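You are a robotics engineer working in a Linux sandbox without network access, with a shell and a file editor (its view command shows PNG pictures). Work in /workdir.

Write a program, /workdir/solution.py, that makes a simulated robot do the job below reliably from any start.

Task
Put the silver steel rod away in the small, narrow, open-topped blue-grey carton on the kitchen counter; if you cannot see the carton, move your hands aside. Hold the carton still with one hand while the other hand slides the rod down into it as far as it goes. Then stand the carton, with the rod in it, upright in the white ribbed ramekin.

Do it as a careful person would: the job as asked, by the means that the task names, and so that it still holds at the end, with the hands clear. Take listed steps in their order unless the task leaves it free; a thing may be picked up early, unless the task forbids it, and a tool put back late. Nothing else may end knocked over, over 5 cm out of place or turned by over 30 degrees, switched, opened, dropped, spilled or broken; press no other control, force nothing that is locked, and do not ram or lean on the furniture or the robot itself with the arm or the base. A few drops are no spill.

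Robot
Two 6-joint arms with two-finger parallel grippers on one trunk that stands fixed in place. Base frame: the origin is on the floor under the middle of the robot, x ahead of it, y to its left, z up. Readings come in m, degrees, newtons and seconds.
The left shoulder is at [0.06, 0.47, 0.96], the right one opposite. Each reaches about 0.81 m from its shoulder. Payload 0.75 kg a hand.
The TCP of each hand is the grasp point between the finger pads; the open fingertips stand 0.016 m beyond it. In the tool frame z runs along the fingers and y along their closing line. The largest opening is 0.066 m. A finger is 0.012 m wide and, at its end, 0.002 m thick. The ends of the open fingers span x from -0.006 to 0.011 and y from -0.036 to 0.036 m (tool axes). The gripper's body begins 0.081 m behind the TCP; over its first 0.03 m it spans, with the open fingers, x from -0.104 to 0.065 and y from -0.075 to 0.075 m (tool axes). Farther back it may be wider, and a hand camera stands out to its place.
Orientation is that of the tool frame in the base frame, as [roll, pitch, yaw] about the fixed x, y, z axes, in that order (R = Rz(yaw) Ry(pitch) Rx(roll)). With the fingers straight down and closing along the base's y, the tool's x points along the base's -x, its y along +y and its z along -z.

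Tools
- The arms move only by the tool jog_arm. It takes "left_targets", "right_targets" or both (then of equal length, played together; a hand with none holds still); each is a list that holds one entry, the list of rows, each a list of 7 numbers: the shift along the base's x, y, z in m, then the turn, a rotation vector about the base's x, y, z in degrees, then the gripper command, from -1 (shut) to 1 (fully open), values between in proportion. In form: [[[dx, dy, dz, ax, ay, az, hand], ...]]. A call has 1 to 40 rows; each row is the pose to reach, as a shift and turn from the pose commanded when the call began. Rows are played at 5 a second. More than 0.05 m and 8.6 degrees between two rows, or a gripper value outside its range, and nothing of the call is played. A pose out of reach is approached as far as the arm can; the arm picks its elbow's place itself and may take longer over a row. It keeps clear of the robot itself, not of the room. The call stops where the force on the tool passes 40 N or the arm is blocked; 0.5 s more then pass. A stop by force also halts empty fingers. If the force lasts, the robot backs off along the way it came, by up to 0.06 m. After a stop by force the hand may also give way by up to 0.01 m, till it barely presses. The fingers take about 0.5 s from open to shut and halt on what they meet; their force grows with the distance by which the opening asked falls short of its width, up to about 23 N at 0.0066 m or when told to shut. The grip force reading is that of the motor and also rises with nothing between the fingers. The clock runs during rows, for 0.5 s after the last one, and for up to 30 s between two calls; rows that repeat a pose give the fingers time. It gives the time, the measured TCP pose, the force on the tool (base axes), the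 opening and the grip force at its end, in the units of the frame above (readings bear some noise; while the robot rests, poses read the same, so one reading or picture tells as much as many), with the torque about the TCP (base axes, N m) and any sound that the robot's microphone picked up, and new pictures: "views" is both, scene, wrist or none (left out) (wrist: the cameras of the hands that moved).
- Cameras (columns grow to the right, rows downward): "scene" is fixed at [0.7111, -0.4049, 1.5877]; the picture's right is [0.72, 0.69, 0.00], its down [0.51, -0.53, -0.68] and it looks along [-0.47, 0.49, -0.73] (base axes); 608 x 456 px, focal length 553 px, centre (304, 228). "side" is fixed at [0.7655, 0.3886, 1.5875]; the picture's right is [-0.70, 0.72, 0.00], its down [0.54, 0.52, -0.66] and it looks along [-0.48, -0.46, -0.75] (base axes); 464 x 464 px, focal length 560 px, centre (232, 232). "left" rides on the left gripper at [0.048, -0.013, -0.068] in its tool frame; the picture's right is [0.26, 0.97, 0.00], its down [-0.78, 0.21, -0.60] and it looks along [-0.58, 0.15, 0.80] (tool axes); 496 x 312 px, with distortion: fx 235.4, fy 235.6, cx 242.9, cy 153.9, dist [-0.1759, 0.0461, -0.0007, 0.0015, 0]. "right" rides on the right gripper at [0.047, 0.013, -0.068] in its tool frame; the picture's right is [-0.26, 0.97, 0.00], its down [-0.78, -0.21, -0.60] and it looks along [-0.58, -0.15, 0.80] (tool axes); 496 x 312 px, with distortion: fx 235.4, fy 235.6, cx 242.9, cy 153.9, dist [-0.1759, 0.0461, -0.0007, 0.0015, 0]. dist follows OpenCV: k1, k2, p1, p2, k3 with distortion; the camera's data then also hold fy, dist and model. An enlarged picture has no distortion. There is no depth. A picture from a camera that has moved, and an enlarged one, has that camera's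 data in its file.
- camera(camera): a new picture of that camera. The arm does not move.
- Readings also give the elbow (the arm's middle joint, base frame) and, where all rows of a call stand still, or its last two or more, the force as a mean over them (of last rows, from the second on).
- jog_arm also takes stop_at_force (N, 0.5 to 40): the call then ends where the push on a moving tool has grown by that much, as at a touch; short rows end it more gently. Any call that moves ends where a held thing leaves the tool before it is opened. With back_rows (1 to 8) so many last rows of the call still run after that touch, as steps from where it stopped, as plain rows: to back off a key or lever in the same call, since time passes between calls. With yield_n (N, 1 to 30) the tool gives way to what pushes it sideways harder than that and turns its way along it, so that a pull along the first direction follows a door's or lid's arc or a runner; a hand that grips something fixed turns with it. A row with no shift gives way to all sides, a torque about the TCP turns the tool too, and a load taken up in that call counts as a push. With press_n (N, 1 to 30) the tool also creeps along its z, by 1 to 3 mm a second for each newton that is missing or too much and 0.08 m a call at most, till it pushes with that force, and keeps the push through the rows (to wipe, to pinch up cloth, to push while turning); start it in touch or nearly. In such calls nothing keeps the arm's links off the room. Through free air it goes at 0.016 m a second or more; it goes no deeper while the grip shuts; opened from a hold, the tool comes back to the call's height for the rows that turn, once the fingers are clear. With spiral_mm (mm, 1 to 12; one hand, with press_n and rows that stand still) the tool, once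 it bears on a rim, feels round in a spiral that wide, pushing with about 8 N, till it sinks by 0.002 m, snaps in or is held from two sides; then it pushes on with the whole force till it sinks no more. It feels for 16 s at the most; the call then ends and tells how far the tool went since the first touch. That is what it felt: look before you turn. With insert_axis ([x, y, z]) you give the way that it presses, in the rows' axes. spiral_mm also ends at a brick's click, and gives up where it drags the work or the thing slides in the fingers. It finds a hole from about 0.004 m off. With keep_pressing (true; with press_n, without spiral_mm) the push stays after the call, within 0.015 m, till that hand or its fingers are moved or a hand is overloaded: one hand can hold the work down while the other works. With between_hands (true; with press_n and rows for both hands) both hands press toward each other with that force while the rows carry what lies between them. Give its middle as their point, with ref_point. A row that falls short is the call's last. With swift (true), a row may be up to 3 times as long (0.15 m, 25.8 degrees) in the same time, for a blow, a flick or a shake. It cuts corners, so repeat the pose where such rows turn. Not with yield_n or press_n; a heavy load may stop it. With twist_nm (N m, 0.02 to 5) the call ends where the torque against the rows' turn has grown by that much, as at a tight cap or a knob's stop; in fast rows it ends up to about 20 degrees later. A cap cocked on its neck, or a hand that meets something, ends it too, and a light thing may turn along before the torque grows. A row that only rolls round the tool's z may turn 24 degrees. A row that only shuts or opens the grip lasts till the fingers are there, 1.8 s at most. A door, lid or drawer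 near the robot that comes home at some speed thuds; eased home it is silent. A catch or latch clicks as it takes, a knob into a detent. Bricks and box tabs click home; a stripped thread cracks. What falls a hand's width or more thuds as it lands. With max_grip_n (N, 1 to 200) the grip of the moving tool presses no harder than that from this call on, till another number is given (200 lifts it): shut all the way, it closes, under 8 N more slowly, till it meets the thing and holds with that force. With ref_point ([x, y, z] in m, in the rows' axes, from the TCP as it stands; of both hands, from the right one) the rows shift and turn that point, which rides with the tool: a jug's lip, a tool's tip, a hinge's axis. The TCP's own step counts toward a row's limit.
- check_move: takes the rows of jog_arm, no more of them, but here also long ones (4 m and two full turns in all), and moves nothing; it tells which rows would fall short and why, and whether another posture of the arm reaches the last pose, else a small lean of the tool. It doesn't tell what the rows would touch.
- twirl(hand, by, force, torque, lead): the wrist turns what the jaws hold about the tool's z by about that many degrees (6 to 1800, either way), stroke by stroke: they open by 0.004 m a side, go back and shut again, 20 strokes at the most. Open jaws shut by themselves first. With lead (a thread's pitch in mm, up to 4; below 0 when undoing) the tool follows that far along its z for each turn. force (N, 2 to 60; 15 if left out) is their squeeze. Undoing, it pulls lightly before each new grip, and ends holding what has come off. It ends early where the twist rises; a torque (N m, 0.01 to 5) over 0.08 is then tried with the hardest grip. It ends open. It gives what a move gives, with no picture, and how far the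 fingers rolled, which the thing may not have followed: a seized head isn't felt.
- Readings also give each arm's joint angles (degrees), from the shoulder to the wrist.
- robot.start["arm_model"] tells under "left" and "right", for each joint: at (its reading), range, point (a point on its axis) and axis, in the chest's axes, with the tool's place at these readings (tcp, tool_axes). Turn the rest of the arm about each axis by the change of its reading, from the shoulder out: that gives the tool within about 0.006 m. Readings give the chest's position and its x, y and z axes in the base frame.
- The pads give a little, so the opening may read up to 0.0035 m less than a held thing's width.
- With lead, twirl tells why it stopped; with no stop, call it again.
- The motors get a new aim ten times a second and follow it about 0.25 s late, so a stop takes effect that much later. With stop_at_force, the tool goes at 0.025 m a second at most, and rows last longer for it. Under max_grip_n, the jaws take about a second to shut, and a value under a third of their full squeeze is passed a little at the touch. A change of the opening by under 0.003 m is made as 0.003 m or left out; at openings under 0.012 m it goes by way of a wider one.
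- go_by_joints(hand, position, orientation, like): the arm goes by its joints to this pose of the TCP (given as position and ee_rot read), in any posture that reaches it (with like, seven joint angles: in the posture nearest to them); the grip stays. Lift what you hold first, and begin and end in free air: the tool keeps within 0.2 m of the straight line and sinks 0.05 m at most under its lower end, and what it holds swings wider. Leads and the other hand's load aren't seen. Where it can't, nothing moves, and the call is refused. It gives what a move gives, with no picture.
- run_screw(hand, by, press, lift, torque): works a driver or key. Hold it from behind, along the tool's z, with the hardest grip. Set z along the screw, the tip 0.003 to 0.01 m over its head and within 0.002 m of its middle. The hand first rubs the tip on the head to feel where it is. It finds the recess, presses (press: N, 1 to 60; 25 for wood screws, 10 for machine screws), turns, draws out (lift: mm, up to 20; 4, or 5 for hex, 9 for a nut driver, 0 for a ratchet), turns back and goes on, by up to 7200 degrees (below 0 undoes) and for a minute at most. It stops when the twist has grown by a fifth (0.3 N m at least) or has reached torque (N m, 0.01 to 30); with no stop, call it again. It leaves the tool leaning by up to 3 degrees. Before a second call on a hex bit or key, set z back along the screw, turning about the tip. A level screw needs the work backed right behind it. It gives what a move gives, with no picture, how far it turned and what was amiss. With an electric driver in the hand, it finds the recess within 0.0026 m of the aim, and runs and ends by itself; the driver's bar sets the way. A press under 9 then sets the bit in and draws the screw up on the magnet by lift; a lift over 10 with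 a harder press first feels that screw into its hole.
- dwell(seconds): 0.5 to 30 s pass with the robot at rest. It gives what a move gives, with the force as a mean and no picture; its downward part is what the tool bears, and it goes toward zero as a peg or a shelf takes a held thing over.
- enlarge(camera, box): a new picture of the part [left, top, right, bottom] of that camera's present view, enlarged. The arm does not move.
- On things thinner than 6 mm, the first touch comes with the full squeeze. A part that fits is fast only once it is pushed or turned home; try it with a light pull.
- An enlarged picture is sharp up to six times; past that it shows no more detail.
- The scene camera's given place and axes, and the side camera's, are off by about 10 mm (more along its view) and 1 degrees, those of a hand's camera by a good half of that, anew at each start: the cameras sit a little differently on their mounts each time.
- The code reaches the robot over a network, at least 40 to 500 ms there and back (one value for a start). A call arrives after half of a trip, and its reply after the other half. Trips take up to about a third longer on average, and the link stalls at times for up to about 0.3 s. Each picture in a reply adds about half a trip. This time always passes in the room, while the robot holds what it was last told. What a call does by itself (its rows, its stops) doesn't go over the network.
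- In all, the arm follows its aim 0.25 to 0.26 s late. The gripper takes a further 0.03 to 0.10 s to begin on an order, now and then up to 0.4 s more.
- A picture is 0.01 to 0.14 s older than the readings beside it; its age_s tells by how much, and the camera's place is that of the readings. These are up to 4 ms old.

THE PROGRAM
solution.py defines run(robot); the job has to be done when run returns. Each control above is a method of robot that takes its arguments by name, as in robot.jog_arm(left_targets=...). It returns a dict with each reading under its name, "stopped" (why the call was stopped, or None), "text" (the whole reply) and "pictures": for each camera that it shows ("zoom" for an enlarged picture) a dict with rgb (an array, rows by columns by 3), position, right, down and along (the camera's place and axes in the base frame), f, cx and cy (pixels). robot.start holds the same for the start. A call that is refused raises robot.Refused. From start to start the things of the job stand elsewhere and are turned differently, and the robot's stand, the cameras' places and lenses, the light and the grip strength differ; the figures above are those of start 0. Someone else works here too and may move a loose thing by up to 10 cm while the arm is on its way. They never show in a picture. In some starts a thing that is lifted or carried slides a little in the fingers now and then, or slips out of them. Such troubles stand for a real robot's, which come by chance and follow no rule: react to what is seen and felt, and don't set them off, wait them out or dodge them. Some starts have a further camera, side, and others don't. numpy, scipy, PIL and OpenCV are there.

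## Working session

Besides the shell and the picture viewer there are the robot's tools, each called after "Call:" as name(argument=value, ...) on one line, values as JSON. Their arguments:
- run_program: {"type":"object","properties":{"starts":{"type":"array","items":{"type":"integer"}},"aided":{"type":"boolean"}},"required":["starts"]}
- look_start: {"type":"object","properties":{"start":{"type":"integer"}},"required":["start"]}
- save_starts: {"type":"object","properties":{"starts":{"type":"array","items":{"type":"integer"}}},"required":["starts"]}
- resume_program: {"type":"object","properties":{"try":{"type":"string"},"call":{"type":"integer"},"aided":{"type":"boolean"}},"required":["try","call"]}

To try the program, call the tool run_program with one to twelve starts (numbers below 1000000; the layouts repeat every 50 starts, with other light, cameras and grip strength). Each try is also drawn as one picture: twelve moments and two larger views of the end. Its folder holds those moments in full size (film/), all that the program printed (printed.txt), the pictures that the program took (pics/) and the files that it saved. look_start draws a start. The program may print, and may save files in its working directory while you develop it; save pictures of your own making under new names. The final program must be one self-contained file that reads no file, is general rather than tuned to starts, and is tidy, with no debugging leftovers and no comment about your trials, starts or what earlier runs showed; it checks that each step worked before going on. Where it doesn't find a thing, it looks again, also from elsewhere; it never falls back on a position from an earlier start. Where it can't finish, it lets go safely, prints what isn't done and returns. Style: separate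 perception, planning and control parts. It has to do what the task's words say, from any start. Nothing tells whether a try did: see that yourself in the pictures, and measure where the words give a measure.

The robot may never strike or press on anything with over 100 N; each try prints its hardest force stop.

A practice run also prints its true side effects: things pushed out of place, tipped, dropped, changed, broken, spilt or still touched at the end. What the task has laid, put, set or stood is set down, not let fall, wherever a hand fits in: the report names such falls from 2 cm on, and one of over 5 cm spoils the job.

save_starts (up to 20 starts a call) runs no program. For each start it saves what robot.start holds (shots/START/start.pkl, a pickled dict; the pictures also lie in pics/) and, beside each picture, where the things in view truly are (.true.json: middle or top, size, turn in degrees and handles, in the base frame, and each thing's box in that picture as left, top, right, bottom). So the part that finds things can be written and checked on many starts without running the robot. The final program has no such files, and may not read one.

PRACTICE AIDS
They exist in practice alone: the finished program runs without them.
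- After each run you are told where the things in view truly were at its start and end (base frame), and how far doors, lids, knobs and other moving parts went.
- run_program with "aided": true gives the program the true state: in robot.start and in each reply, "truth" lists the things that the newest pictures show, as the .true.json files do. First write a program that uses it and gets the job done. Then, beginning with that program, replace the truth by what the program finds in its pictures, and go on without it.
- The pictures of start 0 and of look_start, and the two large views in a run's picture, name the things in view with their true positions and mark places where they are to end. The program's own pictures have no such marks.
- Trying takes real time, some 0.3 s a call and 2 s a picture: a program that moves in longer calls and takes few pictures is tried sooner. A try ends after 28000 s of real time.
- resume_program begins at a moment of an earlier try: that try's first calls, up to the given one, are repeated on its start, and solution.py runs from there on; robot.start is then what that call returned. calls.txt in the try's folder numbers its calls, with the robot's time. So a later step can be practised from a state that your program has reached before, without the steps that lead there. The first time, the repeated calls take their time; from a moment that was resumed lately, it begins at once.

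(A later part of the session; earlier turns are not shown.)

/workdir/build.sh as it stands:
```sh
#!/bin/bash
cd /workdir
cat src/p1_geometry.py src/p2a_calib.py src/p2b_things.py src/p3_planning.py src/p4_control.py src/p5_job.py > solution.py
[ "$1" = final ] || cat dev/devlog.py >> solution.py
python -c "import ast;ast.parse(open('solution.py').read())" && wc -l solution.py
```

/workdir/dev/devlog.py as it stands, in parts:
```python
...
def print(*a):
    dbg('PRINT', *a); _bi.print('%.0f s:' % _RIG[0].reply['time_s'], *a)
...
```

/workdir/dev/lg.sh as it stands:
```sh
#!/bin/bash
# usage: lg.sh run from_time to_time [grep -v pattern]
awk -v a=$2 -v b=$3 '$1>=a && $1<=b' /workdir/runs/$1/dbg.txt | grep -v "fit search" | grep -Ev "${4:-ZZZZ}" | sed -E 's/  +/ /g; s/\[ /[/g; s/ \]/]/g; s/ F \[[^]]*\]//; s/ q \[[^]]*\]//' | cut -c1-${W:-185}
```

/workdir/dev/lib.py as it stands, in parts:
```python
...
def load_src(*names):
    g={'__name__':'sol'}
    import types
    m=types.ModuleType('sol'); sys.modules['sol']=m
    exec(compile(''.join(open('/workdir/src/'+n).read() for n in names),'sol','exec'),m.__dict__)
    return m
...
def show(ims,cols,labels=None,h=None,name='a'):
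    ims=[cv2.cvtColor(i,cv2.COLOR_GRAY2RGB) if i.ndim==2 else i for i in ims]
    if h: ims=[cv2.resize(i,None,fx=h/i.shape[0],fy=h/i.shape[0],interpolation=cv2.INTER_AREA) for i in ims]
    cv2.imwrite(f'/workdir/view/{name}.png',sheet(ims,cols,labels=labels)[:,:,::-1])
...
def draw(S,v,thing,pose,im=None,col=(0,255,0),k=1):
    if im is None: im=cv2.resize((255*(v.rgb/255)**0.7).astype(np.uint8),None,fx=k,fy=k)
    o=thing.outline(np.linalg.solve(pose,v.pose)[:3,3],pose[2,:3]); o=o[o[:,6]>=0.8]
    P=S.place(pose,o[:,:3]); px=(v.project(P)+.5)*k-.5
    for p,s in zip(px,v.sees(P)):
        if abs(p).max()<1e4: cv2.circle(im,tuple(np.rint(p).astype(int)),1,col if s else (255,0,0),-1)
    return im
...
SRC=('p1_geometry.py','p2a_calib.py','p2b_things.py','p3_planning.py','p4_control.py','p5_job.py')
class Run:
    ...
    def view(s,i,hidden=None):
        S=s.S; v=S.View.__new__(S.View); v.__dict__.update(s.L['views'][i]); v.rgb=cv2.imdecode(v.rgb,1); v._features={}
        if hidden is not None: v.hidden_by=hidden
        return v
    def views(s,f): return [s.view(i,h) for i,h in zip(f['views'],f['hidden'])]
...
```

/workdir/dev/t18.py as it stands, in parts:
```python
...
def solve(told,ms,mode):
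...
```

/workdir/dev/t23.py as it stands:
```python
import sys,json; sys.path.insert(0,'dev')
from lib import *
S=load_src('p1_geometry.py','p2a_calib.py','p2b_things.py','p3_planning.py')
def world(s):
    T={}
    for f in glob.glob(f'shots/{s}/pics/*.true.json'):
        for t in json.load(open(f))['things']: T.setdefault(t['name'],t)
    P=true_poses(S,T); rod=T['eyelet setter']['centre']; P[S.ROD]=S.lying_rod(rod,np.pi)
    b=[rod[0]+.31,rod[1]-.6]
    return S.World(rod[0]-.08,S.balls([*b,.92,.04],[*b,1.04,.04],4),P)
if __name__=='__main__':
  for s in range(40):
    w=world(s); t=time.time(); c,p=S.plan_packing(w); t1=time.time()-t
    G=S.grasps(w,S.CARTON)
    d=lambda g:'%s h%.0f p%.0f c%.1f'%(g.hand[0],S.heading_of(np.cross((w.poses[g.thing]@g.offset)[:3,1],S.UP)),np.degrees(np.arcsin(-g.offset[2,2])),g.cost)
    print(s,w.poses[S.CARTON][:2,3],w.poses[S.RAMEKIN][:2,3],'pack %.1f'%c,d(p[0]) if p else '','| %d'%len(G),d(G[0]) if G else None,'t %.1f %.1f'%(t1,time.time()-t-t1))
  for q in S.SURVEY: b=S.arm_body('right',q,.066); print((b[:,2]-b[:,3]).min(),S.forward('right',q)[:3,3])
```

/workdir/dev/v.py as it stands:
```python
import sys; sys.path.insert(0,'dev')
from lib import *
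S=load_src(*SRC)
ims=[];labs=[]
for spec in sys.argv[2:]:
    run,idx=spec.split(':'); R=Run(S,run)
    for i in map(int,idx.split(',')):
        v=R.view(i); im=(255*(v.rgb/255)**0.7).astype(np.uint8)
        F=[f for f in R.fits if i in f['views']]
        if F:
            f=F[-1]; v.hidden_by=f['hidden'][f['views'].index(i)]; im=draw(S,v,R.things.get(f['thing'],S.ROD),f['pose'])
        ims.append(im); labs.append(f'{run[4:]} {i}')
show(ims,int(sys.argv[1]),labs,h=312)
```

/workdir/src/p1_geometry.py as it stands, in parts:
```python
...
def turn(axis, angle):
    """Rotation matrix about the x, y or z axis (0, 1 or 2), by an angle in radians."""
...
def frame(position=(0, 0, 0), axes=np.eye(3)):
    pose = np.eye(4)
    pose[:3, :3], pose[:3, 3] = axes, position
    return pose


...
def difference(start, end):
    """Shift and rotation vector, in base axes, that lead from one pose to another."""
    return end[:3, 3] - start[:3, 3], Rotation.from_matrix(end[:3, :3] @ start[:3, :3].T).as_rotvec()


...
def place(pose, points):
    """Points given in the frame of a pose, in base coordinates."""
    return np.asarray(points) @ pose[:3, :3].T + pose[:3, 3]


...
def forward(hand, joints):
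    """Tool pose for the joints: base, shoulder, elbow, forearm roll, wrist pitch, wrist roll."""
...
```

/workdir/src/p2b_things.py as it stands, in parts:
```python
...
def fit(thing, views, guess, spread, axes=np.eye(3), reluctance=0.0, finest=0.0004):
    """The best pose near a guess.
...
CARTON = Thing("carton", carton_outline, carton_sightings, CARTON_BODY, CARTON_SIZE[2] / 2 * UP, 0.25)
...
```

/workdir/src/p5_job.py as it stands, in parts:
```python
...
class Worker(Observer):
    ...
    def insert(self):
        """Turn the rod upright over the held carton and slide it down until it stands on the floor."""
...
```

```bash
cd /workdir; cat dev/t52.py | head -30; W=230 dev/lg.sh 022_start70 940 995 "let_go|withdraw|rss|fit examine|> find" | tail -22; grep -E "^ *(948|992)\.[0-9] " runs/022_start70/dbg.txt | grep " at " | cut -c1-220
```

```text
import sys; sys.path.insert(0,'dev')
from t23 import *
import t33
TH={t.name:t for t in (S.CARTON,S.ROD,S.RAMEKIN)}
def logged(run,k=-1):
    f,c,p=pickle.load(open(f'runs/{run}/log.pkl','rb'))['worlds'][k]
    return S.World(f,c,{TH[n]:v for n,v in p.items()})
def gd(w,g): 
    T=g.tool(w)
    return t33.d(w,g)+' q'+str(np.degrees(S.inverse(g.hand,T)).round())
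if __name__=='__main__':
    w=logged('020_start58')
    for g in S.grasps(w,S.CARTON)[:12]:
        best=[]
        for spot in S.free_spots(w,S.CARTON)[:40]:
            c,p=S.plan_carry(w,[g],[(0,spot),(0,spot@S.frame(axes=S.turn(2,np.pi)))])
            if p: best.append((round(c,1),spot[:2,3].round(2).tolist(),round(S.plan_packing(w.with_pose(S.CARTON,spot))[0],1)))
            if len(best)>2: break
        print(gd(w,g),best)
    print([gd(w,g) for g in S.grasps(w,S.ROD,['left'],S.rod_grasp_suits)])
    print([s[:2,3].round(2).tolist() for s in S.free_spots(w,S.CARTON)[:40:4]])
    w=logged('020_start64',-3); r=S.plan_next(w); g,goals=r[1]; print(gd(w,g),goals[0][1][:3,3],S.plan_carry(w,[g],goals)[0])
    p=S.plan_carry(w,[g],goals)[1]
    print([np.degrees(q).round() for q in S.straight(g.hand,[*p.stages,p.goal@g.offset])][::3], p.stages[0][2,3], S.gap(w.body(S.CARTON),w.body(S.RAMEKIN)))
 956.0 fit shift_of rod [180, 181] q 0.43 seen 1.20 m 0.34 mid [0.4472 0.1911 0.8955] z [0.999 -0.054 -0.] yaw 177 d [0.3 0.7 0.] [0. 0. 1.6]
 959.4 #434 left at [0.4742 0.1902 0.9581] miss [-2. 0.2 -3.7] [0.1 0. -0.2] w 0.039
 961.5 #435 left at [0.4797 0.1864 0.9534] miss [1. -1.4 1.4] [-0.1 -0.2 -0.] w 0.039
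 961.5 fit shift_of rod [182, 183] q 0.54 seen 0.89 m 0.41 mid [0.4384 0.191 0.8955] z [-0.997 0.079 0.] yaw 175 d [-8.4 0.6 0.] [0. -0. 0.1]
 961.5 fit shift_of rod [182, 183] q 0.45 seen 0.85 m 0.33 mid [0.4317 0.1906 0.8955] z [0.994 -0.11 -0.] yaw 174 d [-6.7 -0.4 0.] [-0. -0. -1.8]
 964.8 #438 left at [0.472 0.1894 0.9167] miss [-0.7 1.4 -1.9] [0.1 0.2 -0.3] w 0.039
 966.9 #439 left at [0.4695 0.189 0.9088] miss [-0.8 0.5 1.8] [0. 0. 0.1] w 0.039
 968.7 #440 left at [0.4711 0.1882 0.9071] miss [0.8 -0.3 0.1] [-0. -0.2 0.3] w 0.039
 968.7 > close #440 left 
 970.2 < close None 0.01
 970.2 fit take rod [184, 185] q 0.46 seen 0.67 m 0.32 mid [0.4401 0.1912 0.8955] z [-0.998 0.062 0.] yaw -94 d [1.8 0.7 0.] [0. 0. 0.7]
 970.2 > insert #443 
 973.3 #444 left at [0.4716 0.1872 0.9368] miss [0.8 -0.9 -0.4] [0.1 0.2 0.] w 0.01
 973.3 fit slip_in rod [186, 187] q 0.43 seen 0.69 m 0.30 mid [0.4405 0.1899 0.9263] z [-0.998 0.062 -0.006] yaw 18 d [0.3 -0.4 -1.1] [-0.1 -0.5 0.]
 973.3 fit slip_in rod [186, 187] q 0.44 seen 0.68 m 0.31 mid [0.4406 0.1898 0.9271] z [-0.997 0.068 -0.021] yaw -1 d [0.3 -0.5 -1.8] [-0. -1.4 0.4]
 992.2 #451 left at [0.484 0.0169 1.0783] miss [1. -1.1 -0.5] [0. 0. 0.1] w 0.01
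 992.2 fit slip_in carton [188, 189] q 0.55 seen 1.09 m 0.43 mid [0.4709 -0.0309 0.9243] z [-0.019 -0.022 1.] yaw 25 d [0.3 0. 0.8] [-0.1 -1.1 0.4]
 992.2 fit slip_in rod [190, 191, 192] q 0.39 seen 1.15 m 0.31 mid [0.4821 0.0062 1.0514] z [0.005 0.022 -1.] yaw -105 d [-4.3 0.3 0.4] [-0. 1.3 0.]
 992.2 fit slip_in rod [190, 191, 192] q 0.40 seen 1.17 m 0.32 mid [0.4821 0.0029 1.0527] z [0.007 -0.05 -0.999] yaw -105 d [-5.2 1.2 -0.4] [0.2 5.9 1.2]
 992.2 > line_up #456 
 992.2 PRINT Trouble: the rod cannot be brought over the carton.
 992.2 > put_back #456 left
 992.2   #451 left at [0.484  0.0169 1.0783] miss [ 1.  -1.1 -0.5] [0.  0.  0.1] F [-3.9, 1.4, -1.4] w 0.01 q [-29. -36.  47. -92.  77. 102.]
```

```bash
cd /workdir; ./build.sh
```

```text
1876 solution.py
```

Call:
run_program(starts=[78,79,80,81,82,83,84,85])

```text
start 78: the program ran to its end; ended at 564 s after 293 calls; force stops 0; side effects: ramekin was pushed out of place; picture: runs/023_start78/film.png
truly, at the start (base frame, m): eyelet setter middle [0.39, 0.15, 0.895], turned -90.0 degrees; open eyelet setter carton middle [0.375, 0.045, 0.925], turned 151.0 degrees; eyelet setters carton top [0.375, 0.045, 0.894], turned 151.0 degrees; ramekin middle [0.344, -0.26, 0.913], turned 54.0 degrees
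truly, at the end (base frame, m): eyelet setter middle [0.333, -0.332, 0.96], turned -99.0 degrees; open eyelet setter carton middle [0.331, -0.327, 0.933], turned 109.0 degrees; eyelet setters carton top [0.331, -0.327, 0.902], turned 109.0 degrees; ramekin middle [0.332, -0.325, 0.913], turned 69.0 degrees
truly, parts that move: left beige cupboard door turns from 0 (shut) to 100 (open) degrees: 0 at the start, 0 to 0 on the way, 0 at the end
355 s: Trouble: the carton did not touch down where it should.
552 s: The rod is in the carton, and the carton stands in the ramekin.

start 79: the program ran to its end; ended at 511 s after 233 calls; force stops 0; side effects: none; picture: runs/023_start79/film.png
truly, at the start (base frame, m): eyelet setter middle [0.39, 0.15, 0.895], turned -90.0 degrees; open eyelet setter carton middle [0.627, 0.066, 0.925], turned -169.0 degrees; eyelet setters carton top [0.627, 0.066, 0.894], turned -169.0 degrees; ramekin middle [0.367, -0.261, 0.913], turned -64.0 degrees
truly, at the end (base frame, m): eyelet setter middle [0.369, -0.266, 0.96], turned -84.0 degrees; open eyelet setter carton middle [0.367, -0.261, 0.933], turned 133.0 degrees; eyelet setters carton top [0.367, -0.261, 0.902], turned 133.0 degrees; ramekin middle [0.367, -0.261, 0.913], turned -64.0 degrees
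372 s: Trouble: the right arm was stopped: stopped in row 8 (right hand): the held thing left the tool; the commanded pose is now the measured one.
506 s: The rod is in the carton, and the carton stands in the ramekin.

start 80: the program ran to its end; ended at 287 s after 142 calls; force stops 0; side effects: none; picture: runs/023_start80/film.png
truly, at the start (base frame, m): eyelet setter middle [0.34, 0.15, 0.895], turned -90.0 degrees; open eyelet setter carton middle [0.444, 0.066, 0.925], turned 156.0 degrees; eyelet setters carton top [0.444, 0.066, 0.894], turned 156.0 degrees; ramekin middle [0.479, -0.142, 0.913], turned 20.0 degrees
truly, at the end (base frame, m): eyelet setter middle [0.484, -0.147, 0.962], turned 152.0 degrees; open eyelet setter carton middle [0.479, -0.142, 0.933], turned 155.0 degrees; eyelet setters carton top [0.479, -0.142, 0.902], turned 155.0 degrees; ramekin middle [0.479, -0.142, 0.913], turned 20.0 degrees; tea towel middle [0.518, -0.8, 0.893], its own corners [[0.404, -0.967, 0.891], [0.409, -0.965, 0.893], [0.408, -0.958, 0.894], [0.408, -0.954, 0.896]], 27% lying open
284 s: The rod is in the carton, and the carton stands in the ramekin.

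start 81: the program ran to its end; ended at 397 s after 196 calls; force stops 0; side effects: none; picture: runs/023_start81/film.png
truly, at the start (base frame, m): eyelet setter middle [0.34, 0.15, 0.895], turned -90.0 degrees; open eyelet setter carton middle [0.317, 0.011, 0.925], turned -55.0 degrees; eyelet setters carton top [0.317, 0.011, 0.894], turned -55.0 degrees; ramekin middle [0.552, -0.146, 0.913], turned -137.0 degrees
truly, at the end (base frame, m): eyelet setter middle [0.556, -0.141, 0.962], turned -95.0 degrees; open eyelet setter carton middle [0.552, -0.147, 0.933], turned -109.0 degrees; eyelet setters carton top [0.551, -0.147, 0.902], turned -109.0 degrees; ramekin middle [0.552, -0.146, 0.913], turned -137.0 degrees; tea towel middle [0.518, -0.8, 0.893], its own corners [[0.404, -0.967, 0.891], [0.409, -0.965, 0.893], [0.408, -0.959, 0.894], [0.408, -0.954, 0.896]], 27% lying open
167 s: Trouble: the rod is not where it was seen before.
395 s: The rod is in the carton, and the carton stands in the ramekin.

start 82: the program ran to its end; ended at 607 s after 295 calls; force stops 0; side effects: none; picture: runs/023_start82/film.png
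truly, at the start (base frame, m): eyelet setter middle [0.44, 0.25, 0.895], turned -90.0 degrees; open eyelet setter carton middle [0.641, 0.15, 0.925], turned 65.0 degrees; eyelet setters carton top [0.641, 0.15, 0.894], turned 65.0 degrees; ramekin middle [0.431, -0.07, 0.913], turned -155.0 degrees
truly, at the end (base frame, m): eyelet setter middle [0.433, -0.074, 0.961], turned 174.0 degrees; open eyelet setter carton middle [0.432, -0.068, 0.933], turned 97.0 degrees; eyelet setters carton top [0.432, -0.068, 0.902], turned 97.0 degrees; ramekin middle [0.431, -0.07, 0.913], turned -155.0 degrees
603 s: The rod is in the carton, and the carton stands in the ramekin.

start 83: the program ran to its end; ended at 357 s after 185 calls; force stops 0; side effects: none; picture: runs/023_start83/film.png
truly, at the start (base frame, m): eyelet setter middle [0.44, 0.25, 0.895], turned -90.0 degrees; open eyelet setter carton middle [0.536, 0.22, 0.925], turned 169.0 degrees; eyelet setters carton top [0.536, 0.22, 0.894], turned 169.0 degrees; ramekin middle [0.487, -0.203, 0.913], turned -138.0 degrees
truly, at the end (base frame, m): eyelet setter middle [0.491, -0.199, 0.962], turned 165.0 degrees; open eyelet setter carton middle [0.488, -0.206, 0.933], turned 84.0 degrees; eyelet setters carton top [0.488, -0.206, 0.902], turned 84.0 degrees; ramekin middle [0.487, -0.203, 0.913], turned -138.0 degrees
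355 s: The rod is in the carton, and the carton stands in the ramekin.

start 84: the program ran to its end; ended at 398 s after 188 calls; force stops 0; side effects: none; picture: runs/023_start84/film.png
truly, at the start (base frame, m): eyelet setter middle [0.39, 0.2, 0.895], turned -90.0 degrees; open eyelet setter carton middle [0.606, 0.061, 0.925], turned -24.0 degrees; eyelet setters carton top [0.606, 0.061, 0.894], turned -24.0 degrees; ramekin middle [0.522, -0.146, 0.913], turned 67.0 degrees
truly, at the end (base frame, m): eyelet setter middle [0.517, -0.15, 0.961], turned 155.0 degrees; open eyelet setter carton middle [0.522, -0.146, 0.933], turned -121.0 degrees; eyelet setters carton top [0.522, -0.146, 0.902], turned -121.0 degrees; ramekin middle [0.522, -0.146, 0.913], turned 67.0 degrees
truly, parts that move: left beige cupboard door turns from 0 (shut) to 100 (open) degrees: 0 at the start, 0 to 0 on the way, 0 at the end
394 s: The rod is in the carton, and the carton stands in the ramekin.

start 85: the program ran to its end; ended at 359 s after 181 calls; force stops 0; side effects: none; picture: runs/023_start85/film.png
truly, at the start (base frame, m): eyelet setter middle [0.39, 0.15, 0.895], turned -90.0 degrees; open eyelet setter carton middle [0.582, 0.108, 0.925], turned -18.0 degrees; eyelet setters carton top [0.582, 0.108, 0.894], turned -18.0 degrees; ramekin middle [0.37, -0.273, 0.913], turned -48.0 degrees
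truly, at the end (base frame, m): eyelet setter middle [0.367, -0.282, 0.961], turned 173.0 degrees; open eyelet setter carton middle [0.37, -0.276, 0.933], turned -94.0 degrees; eyelet setters carton top [0.37, -0.276, 0.902], turned -94.0 degrees; ramekin middle [0.37, -0.273, 0.913], turned -48.0 degrees
356 s: The rod is in the carton, and the carton stands in the ramekin.
```

```bash
cd /workdir; W=220 dev/lg.sh 023_start78 255 420 "rss|fit examine" | head -90
```

```text
 263.5 #121 left at [0.474 0.0905 1.0802] miss [-0.6 0.3 0.4] [0.1 0.5 0.3] w 0.0099
 263.5 fit slip_in carton [56, 57] q 0.65 seen 0.69 m 0.45 mid [0.4492 0.0456 0.9261] z [-0.004 -0.012 1.] yaw 79 d [-1.2 -0. -0.1] [0. -0.4 0.2]
 263.5 fit slip_in rod [58, 59, 60] q 0.22 seen 1.69 m 0.19 mid [0.4671 0.0778 1.0473] z [0.018 0.049 -0.999] yaw -120 d [-0.2 -0.1 2.9] [0.1 3.1 -0.1]
 263.5 fit slip_in rod [58, 59, 60] q 0.40 seen 1.59 m 0.33 mid [0.4619 0.0637 1.0461] z [-0.226 -0.401 -0.888] yaw -120 d [7.5 2.3 1.6] [0. 7.2 0.7]
 263.5 > line_up #126 
 275.0 #128 left at [0.4488 0.0577 1.0782] miss [-0.6 1.1 1.3] [0.3 -0.2 -0.6] w 0.0099
 276.6 #129 left at [0.4493 0.0562 1.0777] miss [-0.1 -0.4 0.8] [-0.1 0. -0.1] w 0.0099
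 276.6 fit slip_in rod [61, 62, 63] q 0.46 seen 1.46 m 0.38 mid [0.4484 0.0468 1.0324] z [-0.004 -0.03 -1.] yaw -105 d [1.9 -1.1 -0.3] [-0. -1.6 0.2]
 276.6 fit slip_in rod [61, 62, 63] q 0.46 seen 1.47 m 0.38 mid [0.4485 0.0469 1.0329] z [-0.001 -0.018 -1.] yaw -105 d [1.5 -1.1 -0.6] [0.1 -0.9 0.3]
 282.2 #133 left at [0.4501 0.0542 1.0832] miss [0.2 0.2 4.5] [-0.1 -0.3 0.3] w 0.0099
 284.1 #134 left at [0.4491 0.0544 1.0766] miss [-0.9 0.4 -2.1] [0.2 0.1 -0.2] w 0.0099
 285.7 #135 left at [0.4499 0.0538 1.079] miss [-0. -0.1 0.3] [-0.1 -0.3 -0.2] w 0.0099
 285.7 fit slip_in rod [64, 65, 66] q 0.45 seen 1.45 m 0.37 mid [0.4493 0.0461 1.0332] z [0.005 -0. -1.] yaw -105 d [0.4 -0.1 -0.2] [-0. 0.1 -0.1]
 285.7 fit slip_in rod [64, 65, 66] q 0.44 seen 1.44 m 0.37 mid [0.4493 0.046 1.033] z [0.002 -0.004 -1.] yaw -105 d [0.5 -0.1 0.] [0.3 -0.1 -0.]
 285.7 > feel_down #138 left 
 291.6 #139 left at [0.4494 0.054 1.0616] miss [-0.6 0.1 -1.5] [0.2 0.2 0.] w 0.0099
 294.1 #140 left at [0.4491 0.054 1.0453] miss [-0.8 0.1 -0.3] [-0. 0.2 0.1] w 0.0099
 296.5 #141 left at [0.4495 0.0539 1.0306] miss [-0.4 -0.1 1.3] [-0.1 -0.1 -0.2] w 0.0099
 298.9 #142 left at [0.4492 0.0543 1.0133] miss [-0.7 0.4 -1.2] [0. 0.1 0.] w 0.0099
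 300.7 #143 left at [0.45 0.054 1.0075] miss [0.1 0.1 0.8] [-0.1 -0.1 0.] w 0.0099
 302.5 #144 left at [0.4497 0.0543 1.0039] miss [-0.2 0.4 0.4] [0.1 0.2 0.1] w 0.0099
 304.3 #145 left at [0.4499 0.0538 1.0015] miss [-0.1 -0.1 1.6] [-0.2 -0.3 -0.2] w 0.0099
 306.1 #146 left at [0.4505 0.0543 0.9995] miss [0.5 0.3 2.] [-0.5 0.2 0.4] w 0.0099
 307.9 #147 left at [0.4501 0.0538 0.9993] miss [0.2 -0.2 3.8] [-0.4 -0.1 0.2] w 0.0099
 308.8 < feel_down -0.0013682976981097515 0.0099
 308.8 fit slip_in rod [67, 68, 69] q 0.37 seen 0.70 m 0.26 mid [0.4481 0.0439 0.9619] z [-0.001 0.003 -1.] yaw -105 d [-8.4 -0.1 -1.2] [0.3 -0.6 0.1]
 308.8 fit slip_in rod [67, 68, 69] q 0.31 seen 1.12 m 0.24 mid [0.4401 0.0231 0.9706] z [-0.151 -0.326 -0.933] yaw -107 d [-19.6 -2.6 5.2] [4.2 -4.4 -0.7]
 308.8 > let_go #151 left
 315.9 #154 left at [0.4603 0.0918 1.0188] miss [0.7 -0.1 -3.2] [0.3 0.6 0.] w 0.0377
 318.4 #155 left at [0.4529 0.0986 1.0754] miss [2. -1.5 3.4] [-0.5 -0.5 0.] w 0.0377
 323.5 #156 left at [0.2726 0.4521 1.1544] miss [-0.9 0.8 14.9] [0.6 -0.4 -1.3] w 0.0377
 323.5 fit rod_in_carton rod [70, 71] q 0.39 seen 0.77 m 0.28 mid [0.45 0.043 0.9544] z [-0.074 -0.092 -0.993] yaw -101 d [-1.3 0.1 -0.1] [-0.2 -0.1 0.]
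 323.5 > carry #158 right ramekin
 323.5 fit shift_of ramekin [72, 73] q 0.49 seen 1.00 m 0.37 mid [0.3452 -0.2597 0.913] z [0. 0. 1.] yaw 0 d [0. 0.1 0.] [0. 0. 0.]
 323.5 fit shift_of ramekin [72, 73] q 0.49 seen 1.00 m 0.37 mid [0.3452 -0.2597 0.913] z [0. 0. 1.] yaw 0 d [-0. 0. 0.] [0. 0. 0.]
 327.9 #161 right at [0.4484 0.0421 1.0008] miss [0.7 0.9 -2.2] [-0.7 0.5 0.2] w 0.0207
 327.9 fit slip_in carton [74, 75] q 0.32 seen 0.73 m 0.22 mid [0.4478 0.0453 0.9791] z [0.009 0.035 0.999] yaw 79 d [3. 1.4 -0.] [0.2 2. -0.2]
 327.9 fit slip_in carton [74, 75] q 0.45 seen 0.59 m 0.30 mid [0.4484 0.0456 0.9645] z [-0.079 -0.394 0.916] yaw 79 d [18.6 0.9 1.9] [0.8 2.1 -0.1]
 327.9 fit shift_of ramekin [76, 77] q 0.48 seen 1.00 m 0.37 mid [0.3453 -0.2597 0.913] z [0. 0. 1.] yaw 0 d [0.1 0. 0.] [0. 0. 0.]
 327.9 fit shift_of ramekin [76, 77] q 0.48 seen 1.00 m 0.37 mid [0.3452 -0.2597 0.913] z [0. 0. 1.] yaw 0 d [-0. -0. 0.] [0. 0. 0.]
 339.2 #168 right at [0.3435 -0.2645 1.0091] miss [-0.9 -0.4 6.1] [0.4 -0.4 0.] w 0.0207
 339.2 fit slip_in carton [78, 79] q 0.31 seen 0.72 m 0.22 mid [0.343 -0.2613 0.9871] z [-0.008 0.029 1.] yaw 84 d [0.3 -0.1 0.] [0.1 0.1 0.]
 339.2 fit slip_in carton [78, 79] q 0.47 seen 0.59 m 0.31 mid [0.3432 -0.2606 0.972] z [-0.048 -0.384 0.922] yaw 85 d [16.5 -0. 1.] [-0.3 1.5 -0.3]
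 339.2 fit shift_of ramekin [80, 81] q 0.00 seen 0.00 m 0.00 mid [0.3452 -0.2597 0.913] z [0. 0. 1.] yaw 0 d [0. 0. 0.] [0. 0. 0.]
 339.2 fit shift_of ramekin [80, 81] q 0.00 seen 0.00 m 0.00 mid [0.3452 -0.2597 0.913] z [0. 0. 1.] yaw 0 d [0. 0. 0.] [0. 0. 0.]
 339.2 > feel_down #172 right 
 343.3 #173 right at [0.3454 -0.263 0.9886] miss [-0.5 0.5 -4.5] [0.3 1.2 -0.3] w 0.0207
 345.8 #174 right at [0.346 -0.2634 0.9724] miss [0.1 0.1 -0.3] [-0.1 0. -0.4] w 0.0207
 347.9 #175 right at [0.3458 -0.2631 0.9656] miss [-0. 0.4 4.7] [0.4 -0.2 0.1] w 0.0207
 349.7 #176 right at [0.3465 -0.2627 0.9652] miss [0.6 0.9 4.3] [0.8 -0.5 -0.] w 0.0207
 350.5 < feel_down 0.010304703332281279 0.0207
 350.5 > feel_down #177 right 
 352.3 #178 right at [0.3458 -0.2638 0.9652] miss [-0.1 -0.3 4.3] [0. 0.1 -0.2] w 0.0207
 354.1 #179 right at [0.347 -0.2627 0.9649] miss [1.1 0.8 4.] [0.5 -0.2 -0.2] w 0.0207
 354.9 < feel_down 0.010018493948272473 0.0207
 354.9 PRINT Trouble: the carton did not touch down where it should.
 354.9 > withdraw #180 
 354.9 > let_go #180 left
 354.9 > put_back #180 right
 356.9 #181 right at [0.3469 -0.2646 0.9916] miss [-0.3 -1.4 1.6] [-0.6 -1.2 0.] w 0.0207
 369.0 #185 right at [0.4505 0.04 0.9729] miss [0.3 -0.1 -4.] [-0.5 -0.1 -0.2] w 0.0207
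 369.0 > feel_down #185 right 
 371.4 #186 right at [0.4515 0.041 0.9654] miss [1.4 0.8 8.5] [0.9 -0.4 0.1] w 0.0207
 373.2 #187 right at [0.4507 0.0411 0.9653] miss [0.5 0.9 3.9] [0.5 -0.7 -0.1] w 0.0207
 374.1 < feel_down 0.01843195841812995 0.0207
 374.1 > let_go #188 right
 378.5 SOUND heard: thud
 378.5 #191 right at [0.444 -0.0003 0.989] miss [2.2 1.2 6.2] [0.4 -0.3 0.2] w 0.0486
 380.7 #192 right at [0.4337 -0.0101 1.0319] miss [-0.6 0.7 -0.8] [0. 0. -0.] w 0.0486
 392.0 #194 right at [0.235 -0.5919 1.1457] miss [-0.6 1.1 6.2] [-0.2 -0.9 -0.2] w 0.0486
 392.0 > find #194 ramekin carton rod
 392.0 > glance #200 
 399.5 #202 left at [0.3863 0.1114 1.0003] miss [-2.1 1.2 -10.7] [0.9 1.1 0.2] w 0.066
 404.1 #204 left at [0.272 0.4497 1.1496] miss [-1.6 -1.6 10.1] [0.1 -1.4 -0.1] w 0.066
 411.6 #206 right at [0.3943 -0.0303 0.9954] miss [-0.3 -0.6 -15.6] [-1.4 0.8 0.2] w 0.0656
 418.2 #208 right at [0.2366 -0.5906 1.1541] miss [1. 2.4 14.6] [-0.9 -1.7 0.1] w 0.0656
 418.2 fit rod_in_carton rod [92] q 0.38 seen 1.00 m 0.29 mid [0.4349 -0.032 0.8955] z [0.185 0.983 0.] yaw 79 d [2.5 17. 0.] [-0. 0. 0.5]
 418.2 > reseat #211 right rod p-15 w11 c0.5
 418.2 > take #211 right rod p-15 w11 c0.5
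```

View /workdir/runs/023_start78/film.png

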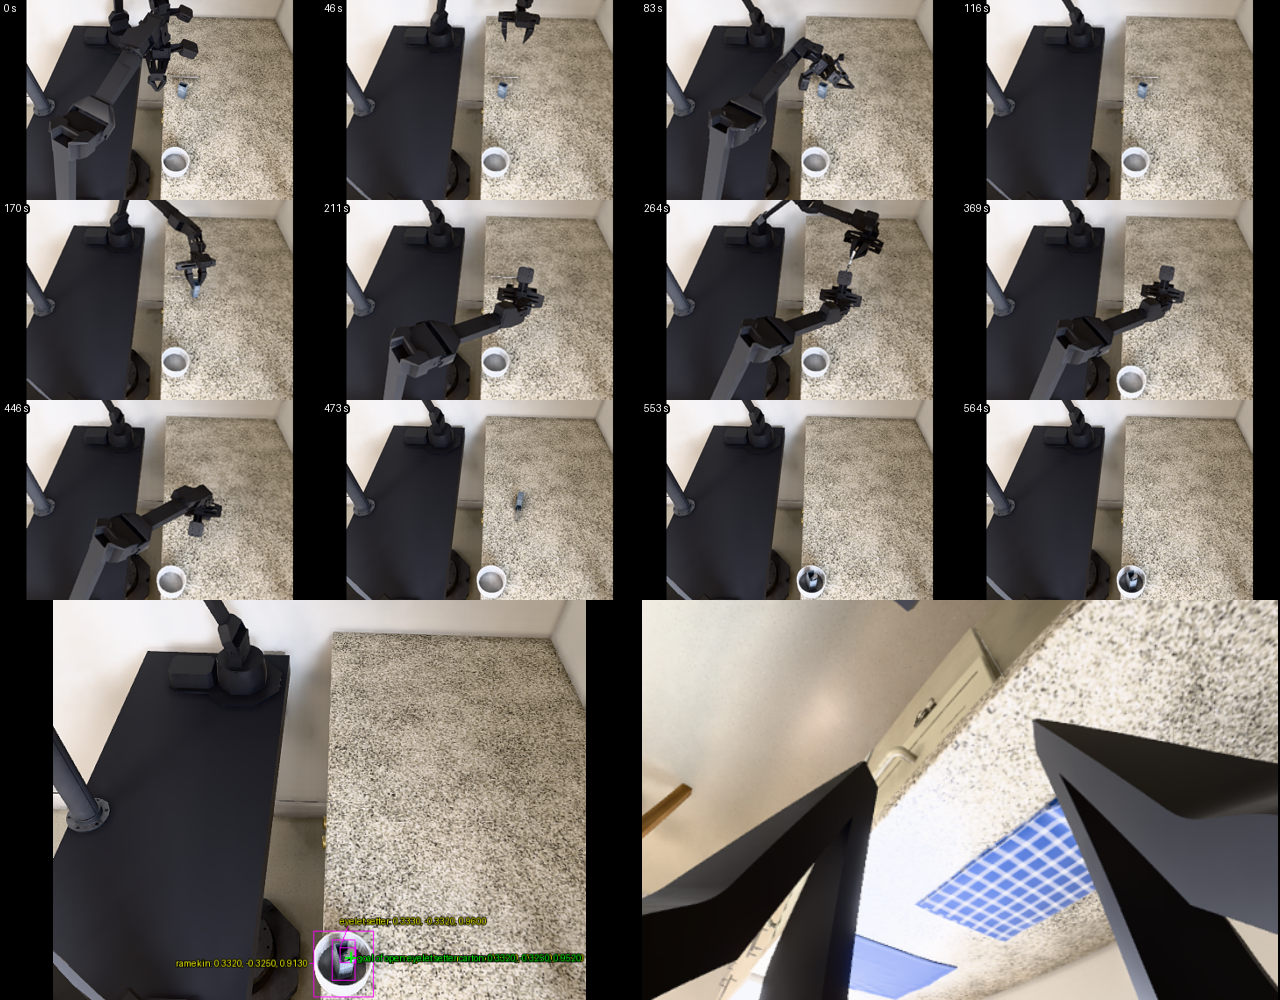

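```bash
cd /workdir; python dev/v.py 3 023_start78:57,75,79,78,59,60
```

```text
(no output)
```

View /workdir/view/a.png

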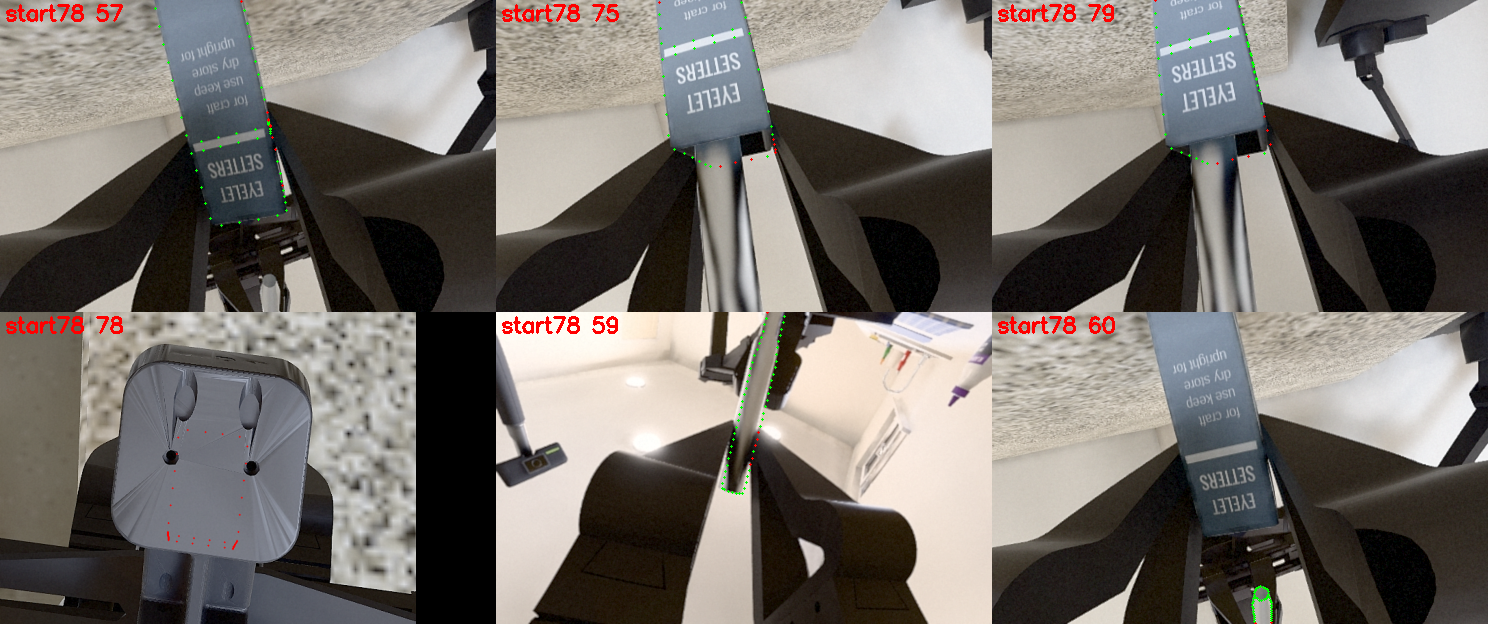

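```bash
cd /workdir; cat > dev/t64.py <<'EOF'
import sys; sys.path.insert(0,'dev')
from lib import *
S=load_src(*SRC)
R=Run(S,'023_start78'); ims=[]
for vs in ([74,75],[78,79]):
    f=[f for f in R.fits if f['views']==vs][0]; V=R.views(f); v=V[1]
    tool=S.forward('right',v.arms['right'][0]+R.L['errors'][18:24]); pads=tool@S.frame(S.PAD)
    for hid in (0,1):
      if hid: V=[R.view(i) for i in vs]
      out=[]
      for a in range(-40,41,8):
        best=None
        for dx in (0,0.008,0.016):
            g=pads@S.frame([dx,0,0],S.turn(1,np.radians(a)))@np.linalg.solve(pads,f['guess'])
            r=S.fit(S.CARTON,V,g,[.006,.0015,.006,.015,.03,.015],tool[:3,:3])
            if best is None or r.merit>best.merit: best=r
        sh=(S.place(best.pose,S.CARTON.middle)-S.place(f['guess'],S.CARTON.middle))
        out.append(best)
        print(vs,hid,a,'q %.2f seen %.2f m %.2f'%(best.quality,best.seen,best.merit),'rot %.0f'%np.degrees(S.difference(f['guess'],best.pose)[1]@tool[:3,1]),(1000*sh).round())
      b=max(out,key=lambda r:r.merit); ims.append(draw(S,V[1],S.CARTON,b.pose,k=2))
show(ims,2,h=500)
EOF
python dev/t64.py
```

```text
[74, 75] 0 -40 q 0.39 seen 0.71 m 0.28 rot -32 [  0.  -0. -15.]
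[74, 75] 0 -32 q 0.47 seen 0.59 m 0.31 rot -23 [ -0.  -0. -18.]
[74, 75] 0 -24 q 0.49 seen 0.59 m 0.32 rot -20 [ -2.  -2. -18.]
[74, 75] 0 -16 q 0.49 seen 0.57 m 0.32 rot -16 [ -2.  -2. -20.]
[74, 75] 0 -8 q 0.47 seen 0.55 m 0.30 rot -7 [ -1.  -1. -23.]
[74, 75] 0 0 q 0.48 seen 0.51 m 0.30 rot -6 [ -3.  -7. -24.]
[74, 75] 0 8 q 0.48 seen 0.53 m 0.30 rot 9 [ -2.  -6. -27.]
[74, 75] 0 16 q 0.39 seen 0.51 m 0.24 rot 15 [ -3.  -9. -28.]
[74, 75] 0 24 q 0.44 seen 0.53 m 0.28 rot 23 [ -3. -13. -28.]
[74, 75] 0 32 q 0.46 seen 0.47 m 0.28 rot 35 [ -3.  -9. -33.]
[74, 75] 0 40 q 0.35 seen 0.58 m 0.23 rot 43 [ -5. -18. -11.]
[74, 75] 1 -40 q 0.39 seen 0.71 m 0.28 rot -32 [  0.  -0. -15.]
[74, 75] 1 -32 q 0.44 seen 0.65 m 0.30 rot -22 [ -0.  -0. -18.]
[74, 75] 1 -24 q 0.46 seen 0.64 m 0.31 rot -19 [ -2.  -2. -19.]
[74, 75] 1 -16 q 0.45 seen 0.63 m 0.31 rot -19 [ -2.  -2. -19.]
[74, 75] 1 -8 q 0.47 seen 0.57 m 0.31 rot -6 [ -2.  -2. -23.]
[74, 75] 1 0 q 0.48 seen 0.51 m 0.30 rot -6 [ -3.  -7. -24.]
[74, 75] 1 8 q 0.48 seen 0.53 m 0.30 rot 9 [ -2.  -6. -27.]
[74, 75] 1 16 q 0.39 seen 0.51 m 0.24 rot 15 [ -3.  -9. -28.]
[74, 75] 1 24 q 0.44 seen 0.53 m 0.28 rot 23 [ -3. -13. -28.]
[74, 75] 1 32 q 0.39 seen 0.53 m 0.25 rot 31 [ -3. -11. -29.]
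[74, 75] 1 40 q 0.35 seen 0.57 m 0.23 rot 43 [ -5. -18. -11.]
[78, 79] 0 -40 q 0.35 seen 0.69 m 0.24 rot -33 [  2.   1. -13.]
[78, 79] 0 -32 q 0.46 seen 0.60 m 0.31 rot -26 [  1.   1. -15.]
[78, 79] 0 -24 q 0.47 seen 0.60 m 0.31 rot -19 [  0.   0. -17.]
[78, 79] 0 -16 q 0.48 seen 0.61 m 0.32 rot -18 [  0.   0. -18.]
[78, 79] 0 -8 q 0.49 seen 0.54 m 0.32 rot -7 [  0.  -1. -21.]
[78, 79] 0 0 q 0.44 seen 0.50 m 0.28 rot -4 [ -1.  -7. -22.]
[78, 79] 0 8 q 0.41 seen 0.51 m 0.26 rot 9 [ -1.  -6. -25.]
[78, 79] 0 16 q 0.47 seen 0.55 m 0.30 rot 14 [ -1.  -9. -25.]
[78, 79] 0 24 q 0.38 seen 0.51 m 0.24 rot 20 [ -1. -13. -26.]
[78, 79] 0 32 q 0.44 seen 0.53 m 0.28 rot 32 [ -1. -18. -25.]
[78, 79] 0 40 q 0.36 seen 0.52 m 0.23 rot 42 [ -1. -10.  -6.]
[78, 79] 1 -40 q 0.34 seen 0.69 m 0.24 rot -33 [  2.   2. -13.]
[78, 79] 1 -32 q 0.41 seen 0.65 m 0.28 rot -26 [  0.   0. -15.]
[78, 79] 1 -24 q 0.44 seen 0.64 m 0.30 rot -22 [  0.   0. -16.]
[78, 79] 1 -16 q 0.44 seen 0.62 m 0.30 rot -13 [  0.  -0. -19.]
[78, 79] 1 -8 q 0.48 seen 0.60 m 0.32 rot -7 [  0.  -1. -21.]
[78, 79] 1 0 q 0.44 seen 0.50 m 0.28 rot -4 [ -1.  -7. -22.]
[78, 79] 1 8 q 0.41 seen 0.51 m 0.26 rot 9 [ -1.  -6. -25.]
[78, 79] 1 16 q 0.47 seen 0.55 m 0.30 rot 14 [ -1.  -9. -25.]
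[78, 79] 1 24 q 0.38 seen 0.51 m 0.24 rot 20 [ -1. -13. -26.]
[78, 79] 1 32 q 0.44 seen 0.53 m 0.28 rot 32 [ -1. -18. -25.]
[78, 79] 1 40 q 0.33 seen 0.57 m 0.22 rot 41 [ -2. -17.  -8.]
```

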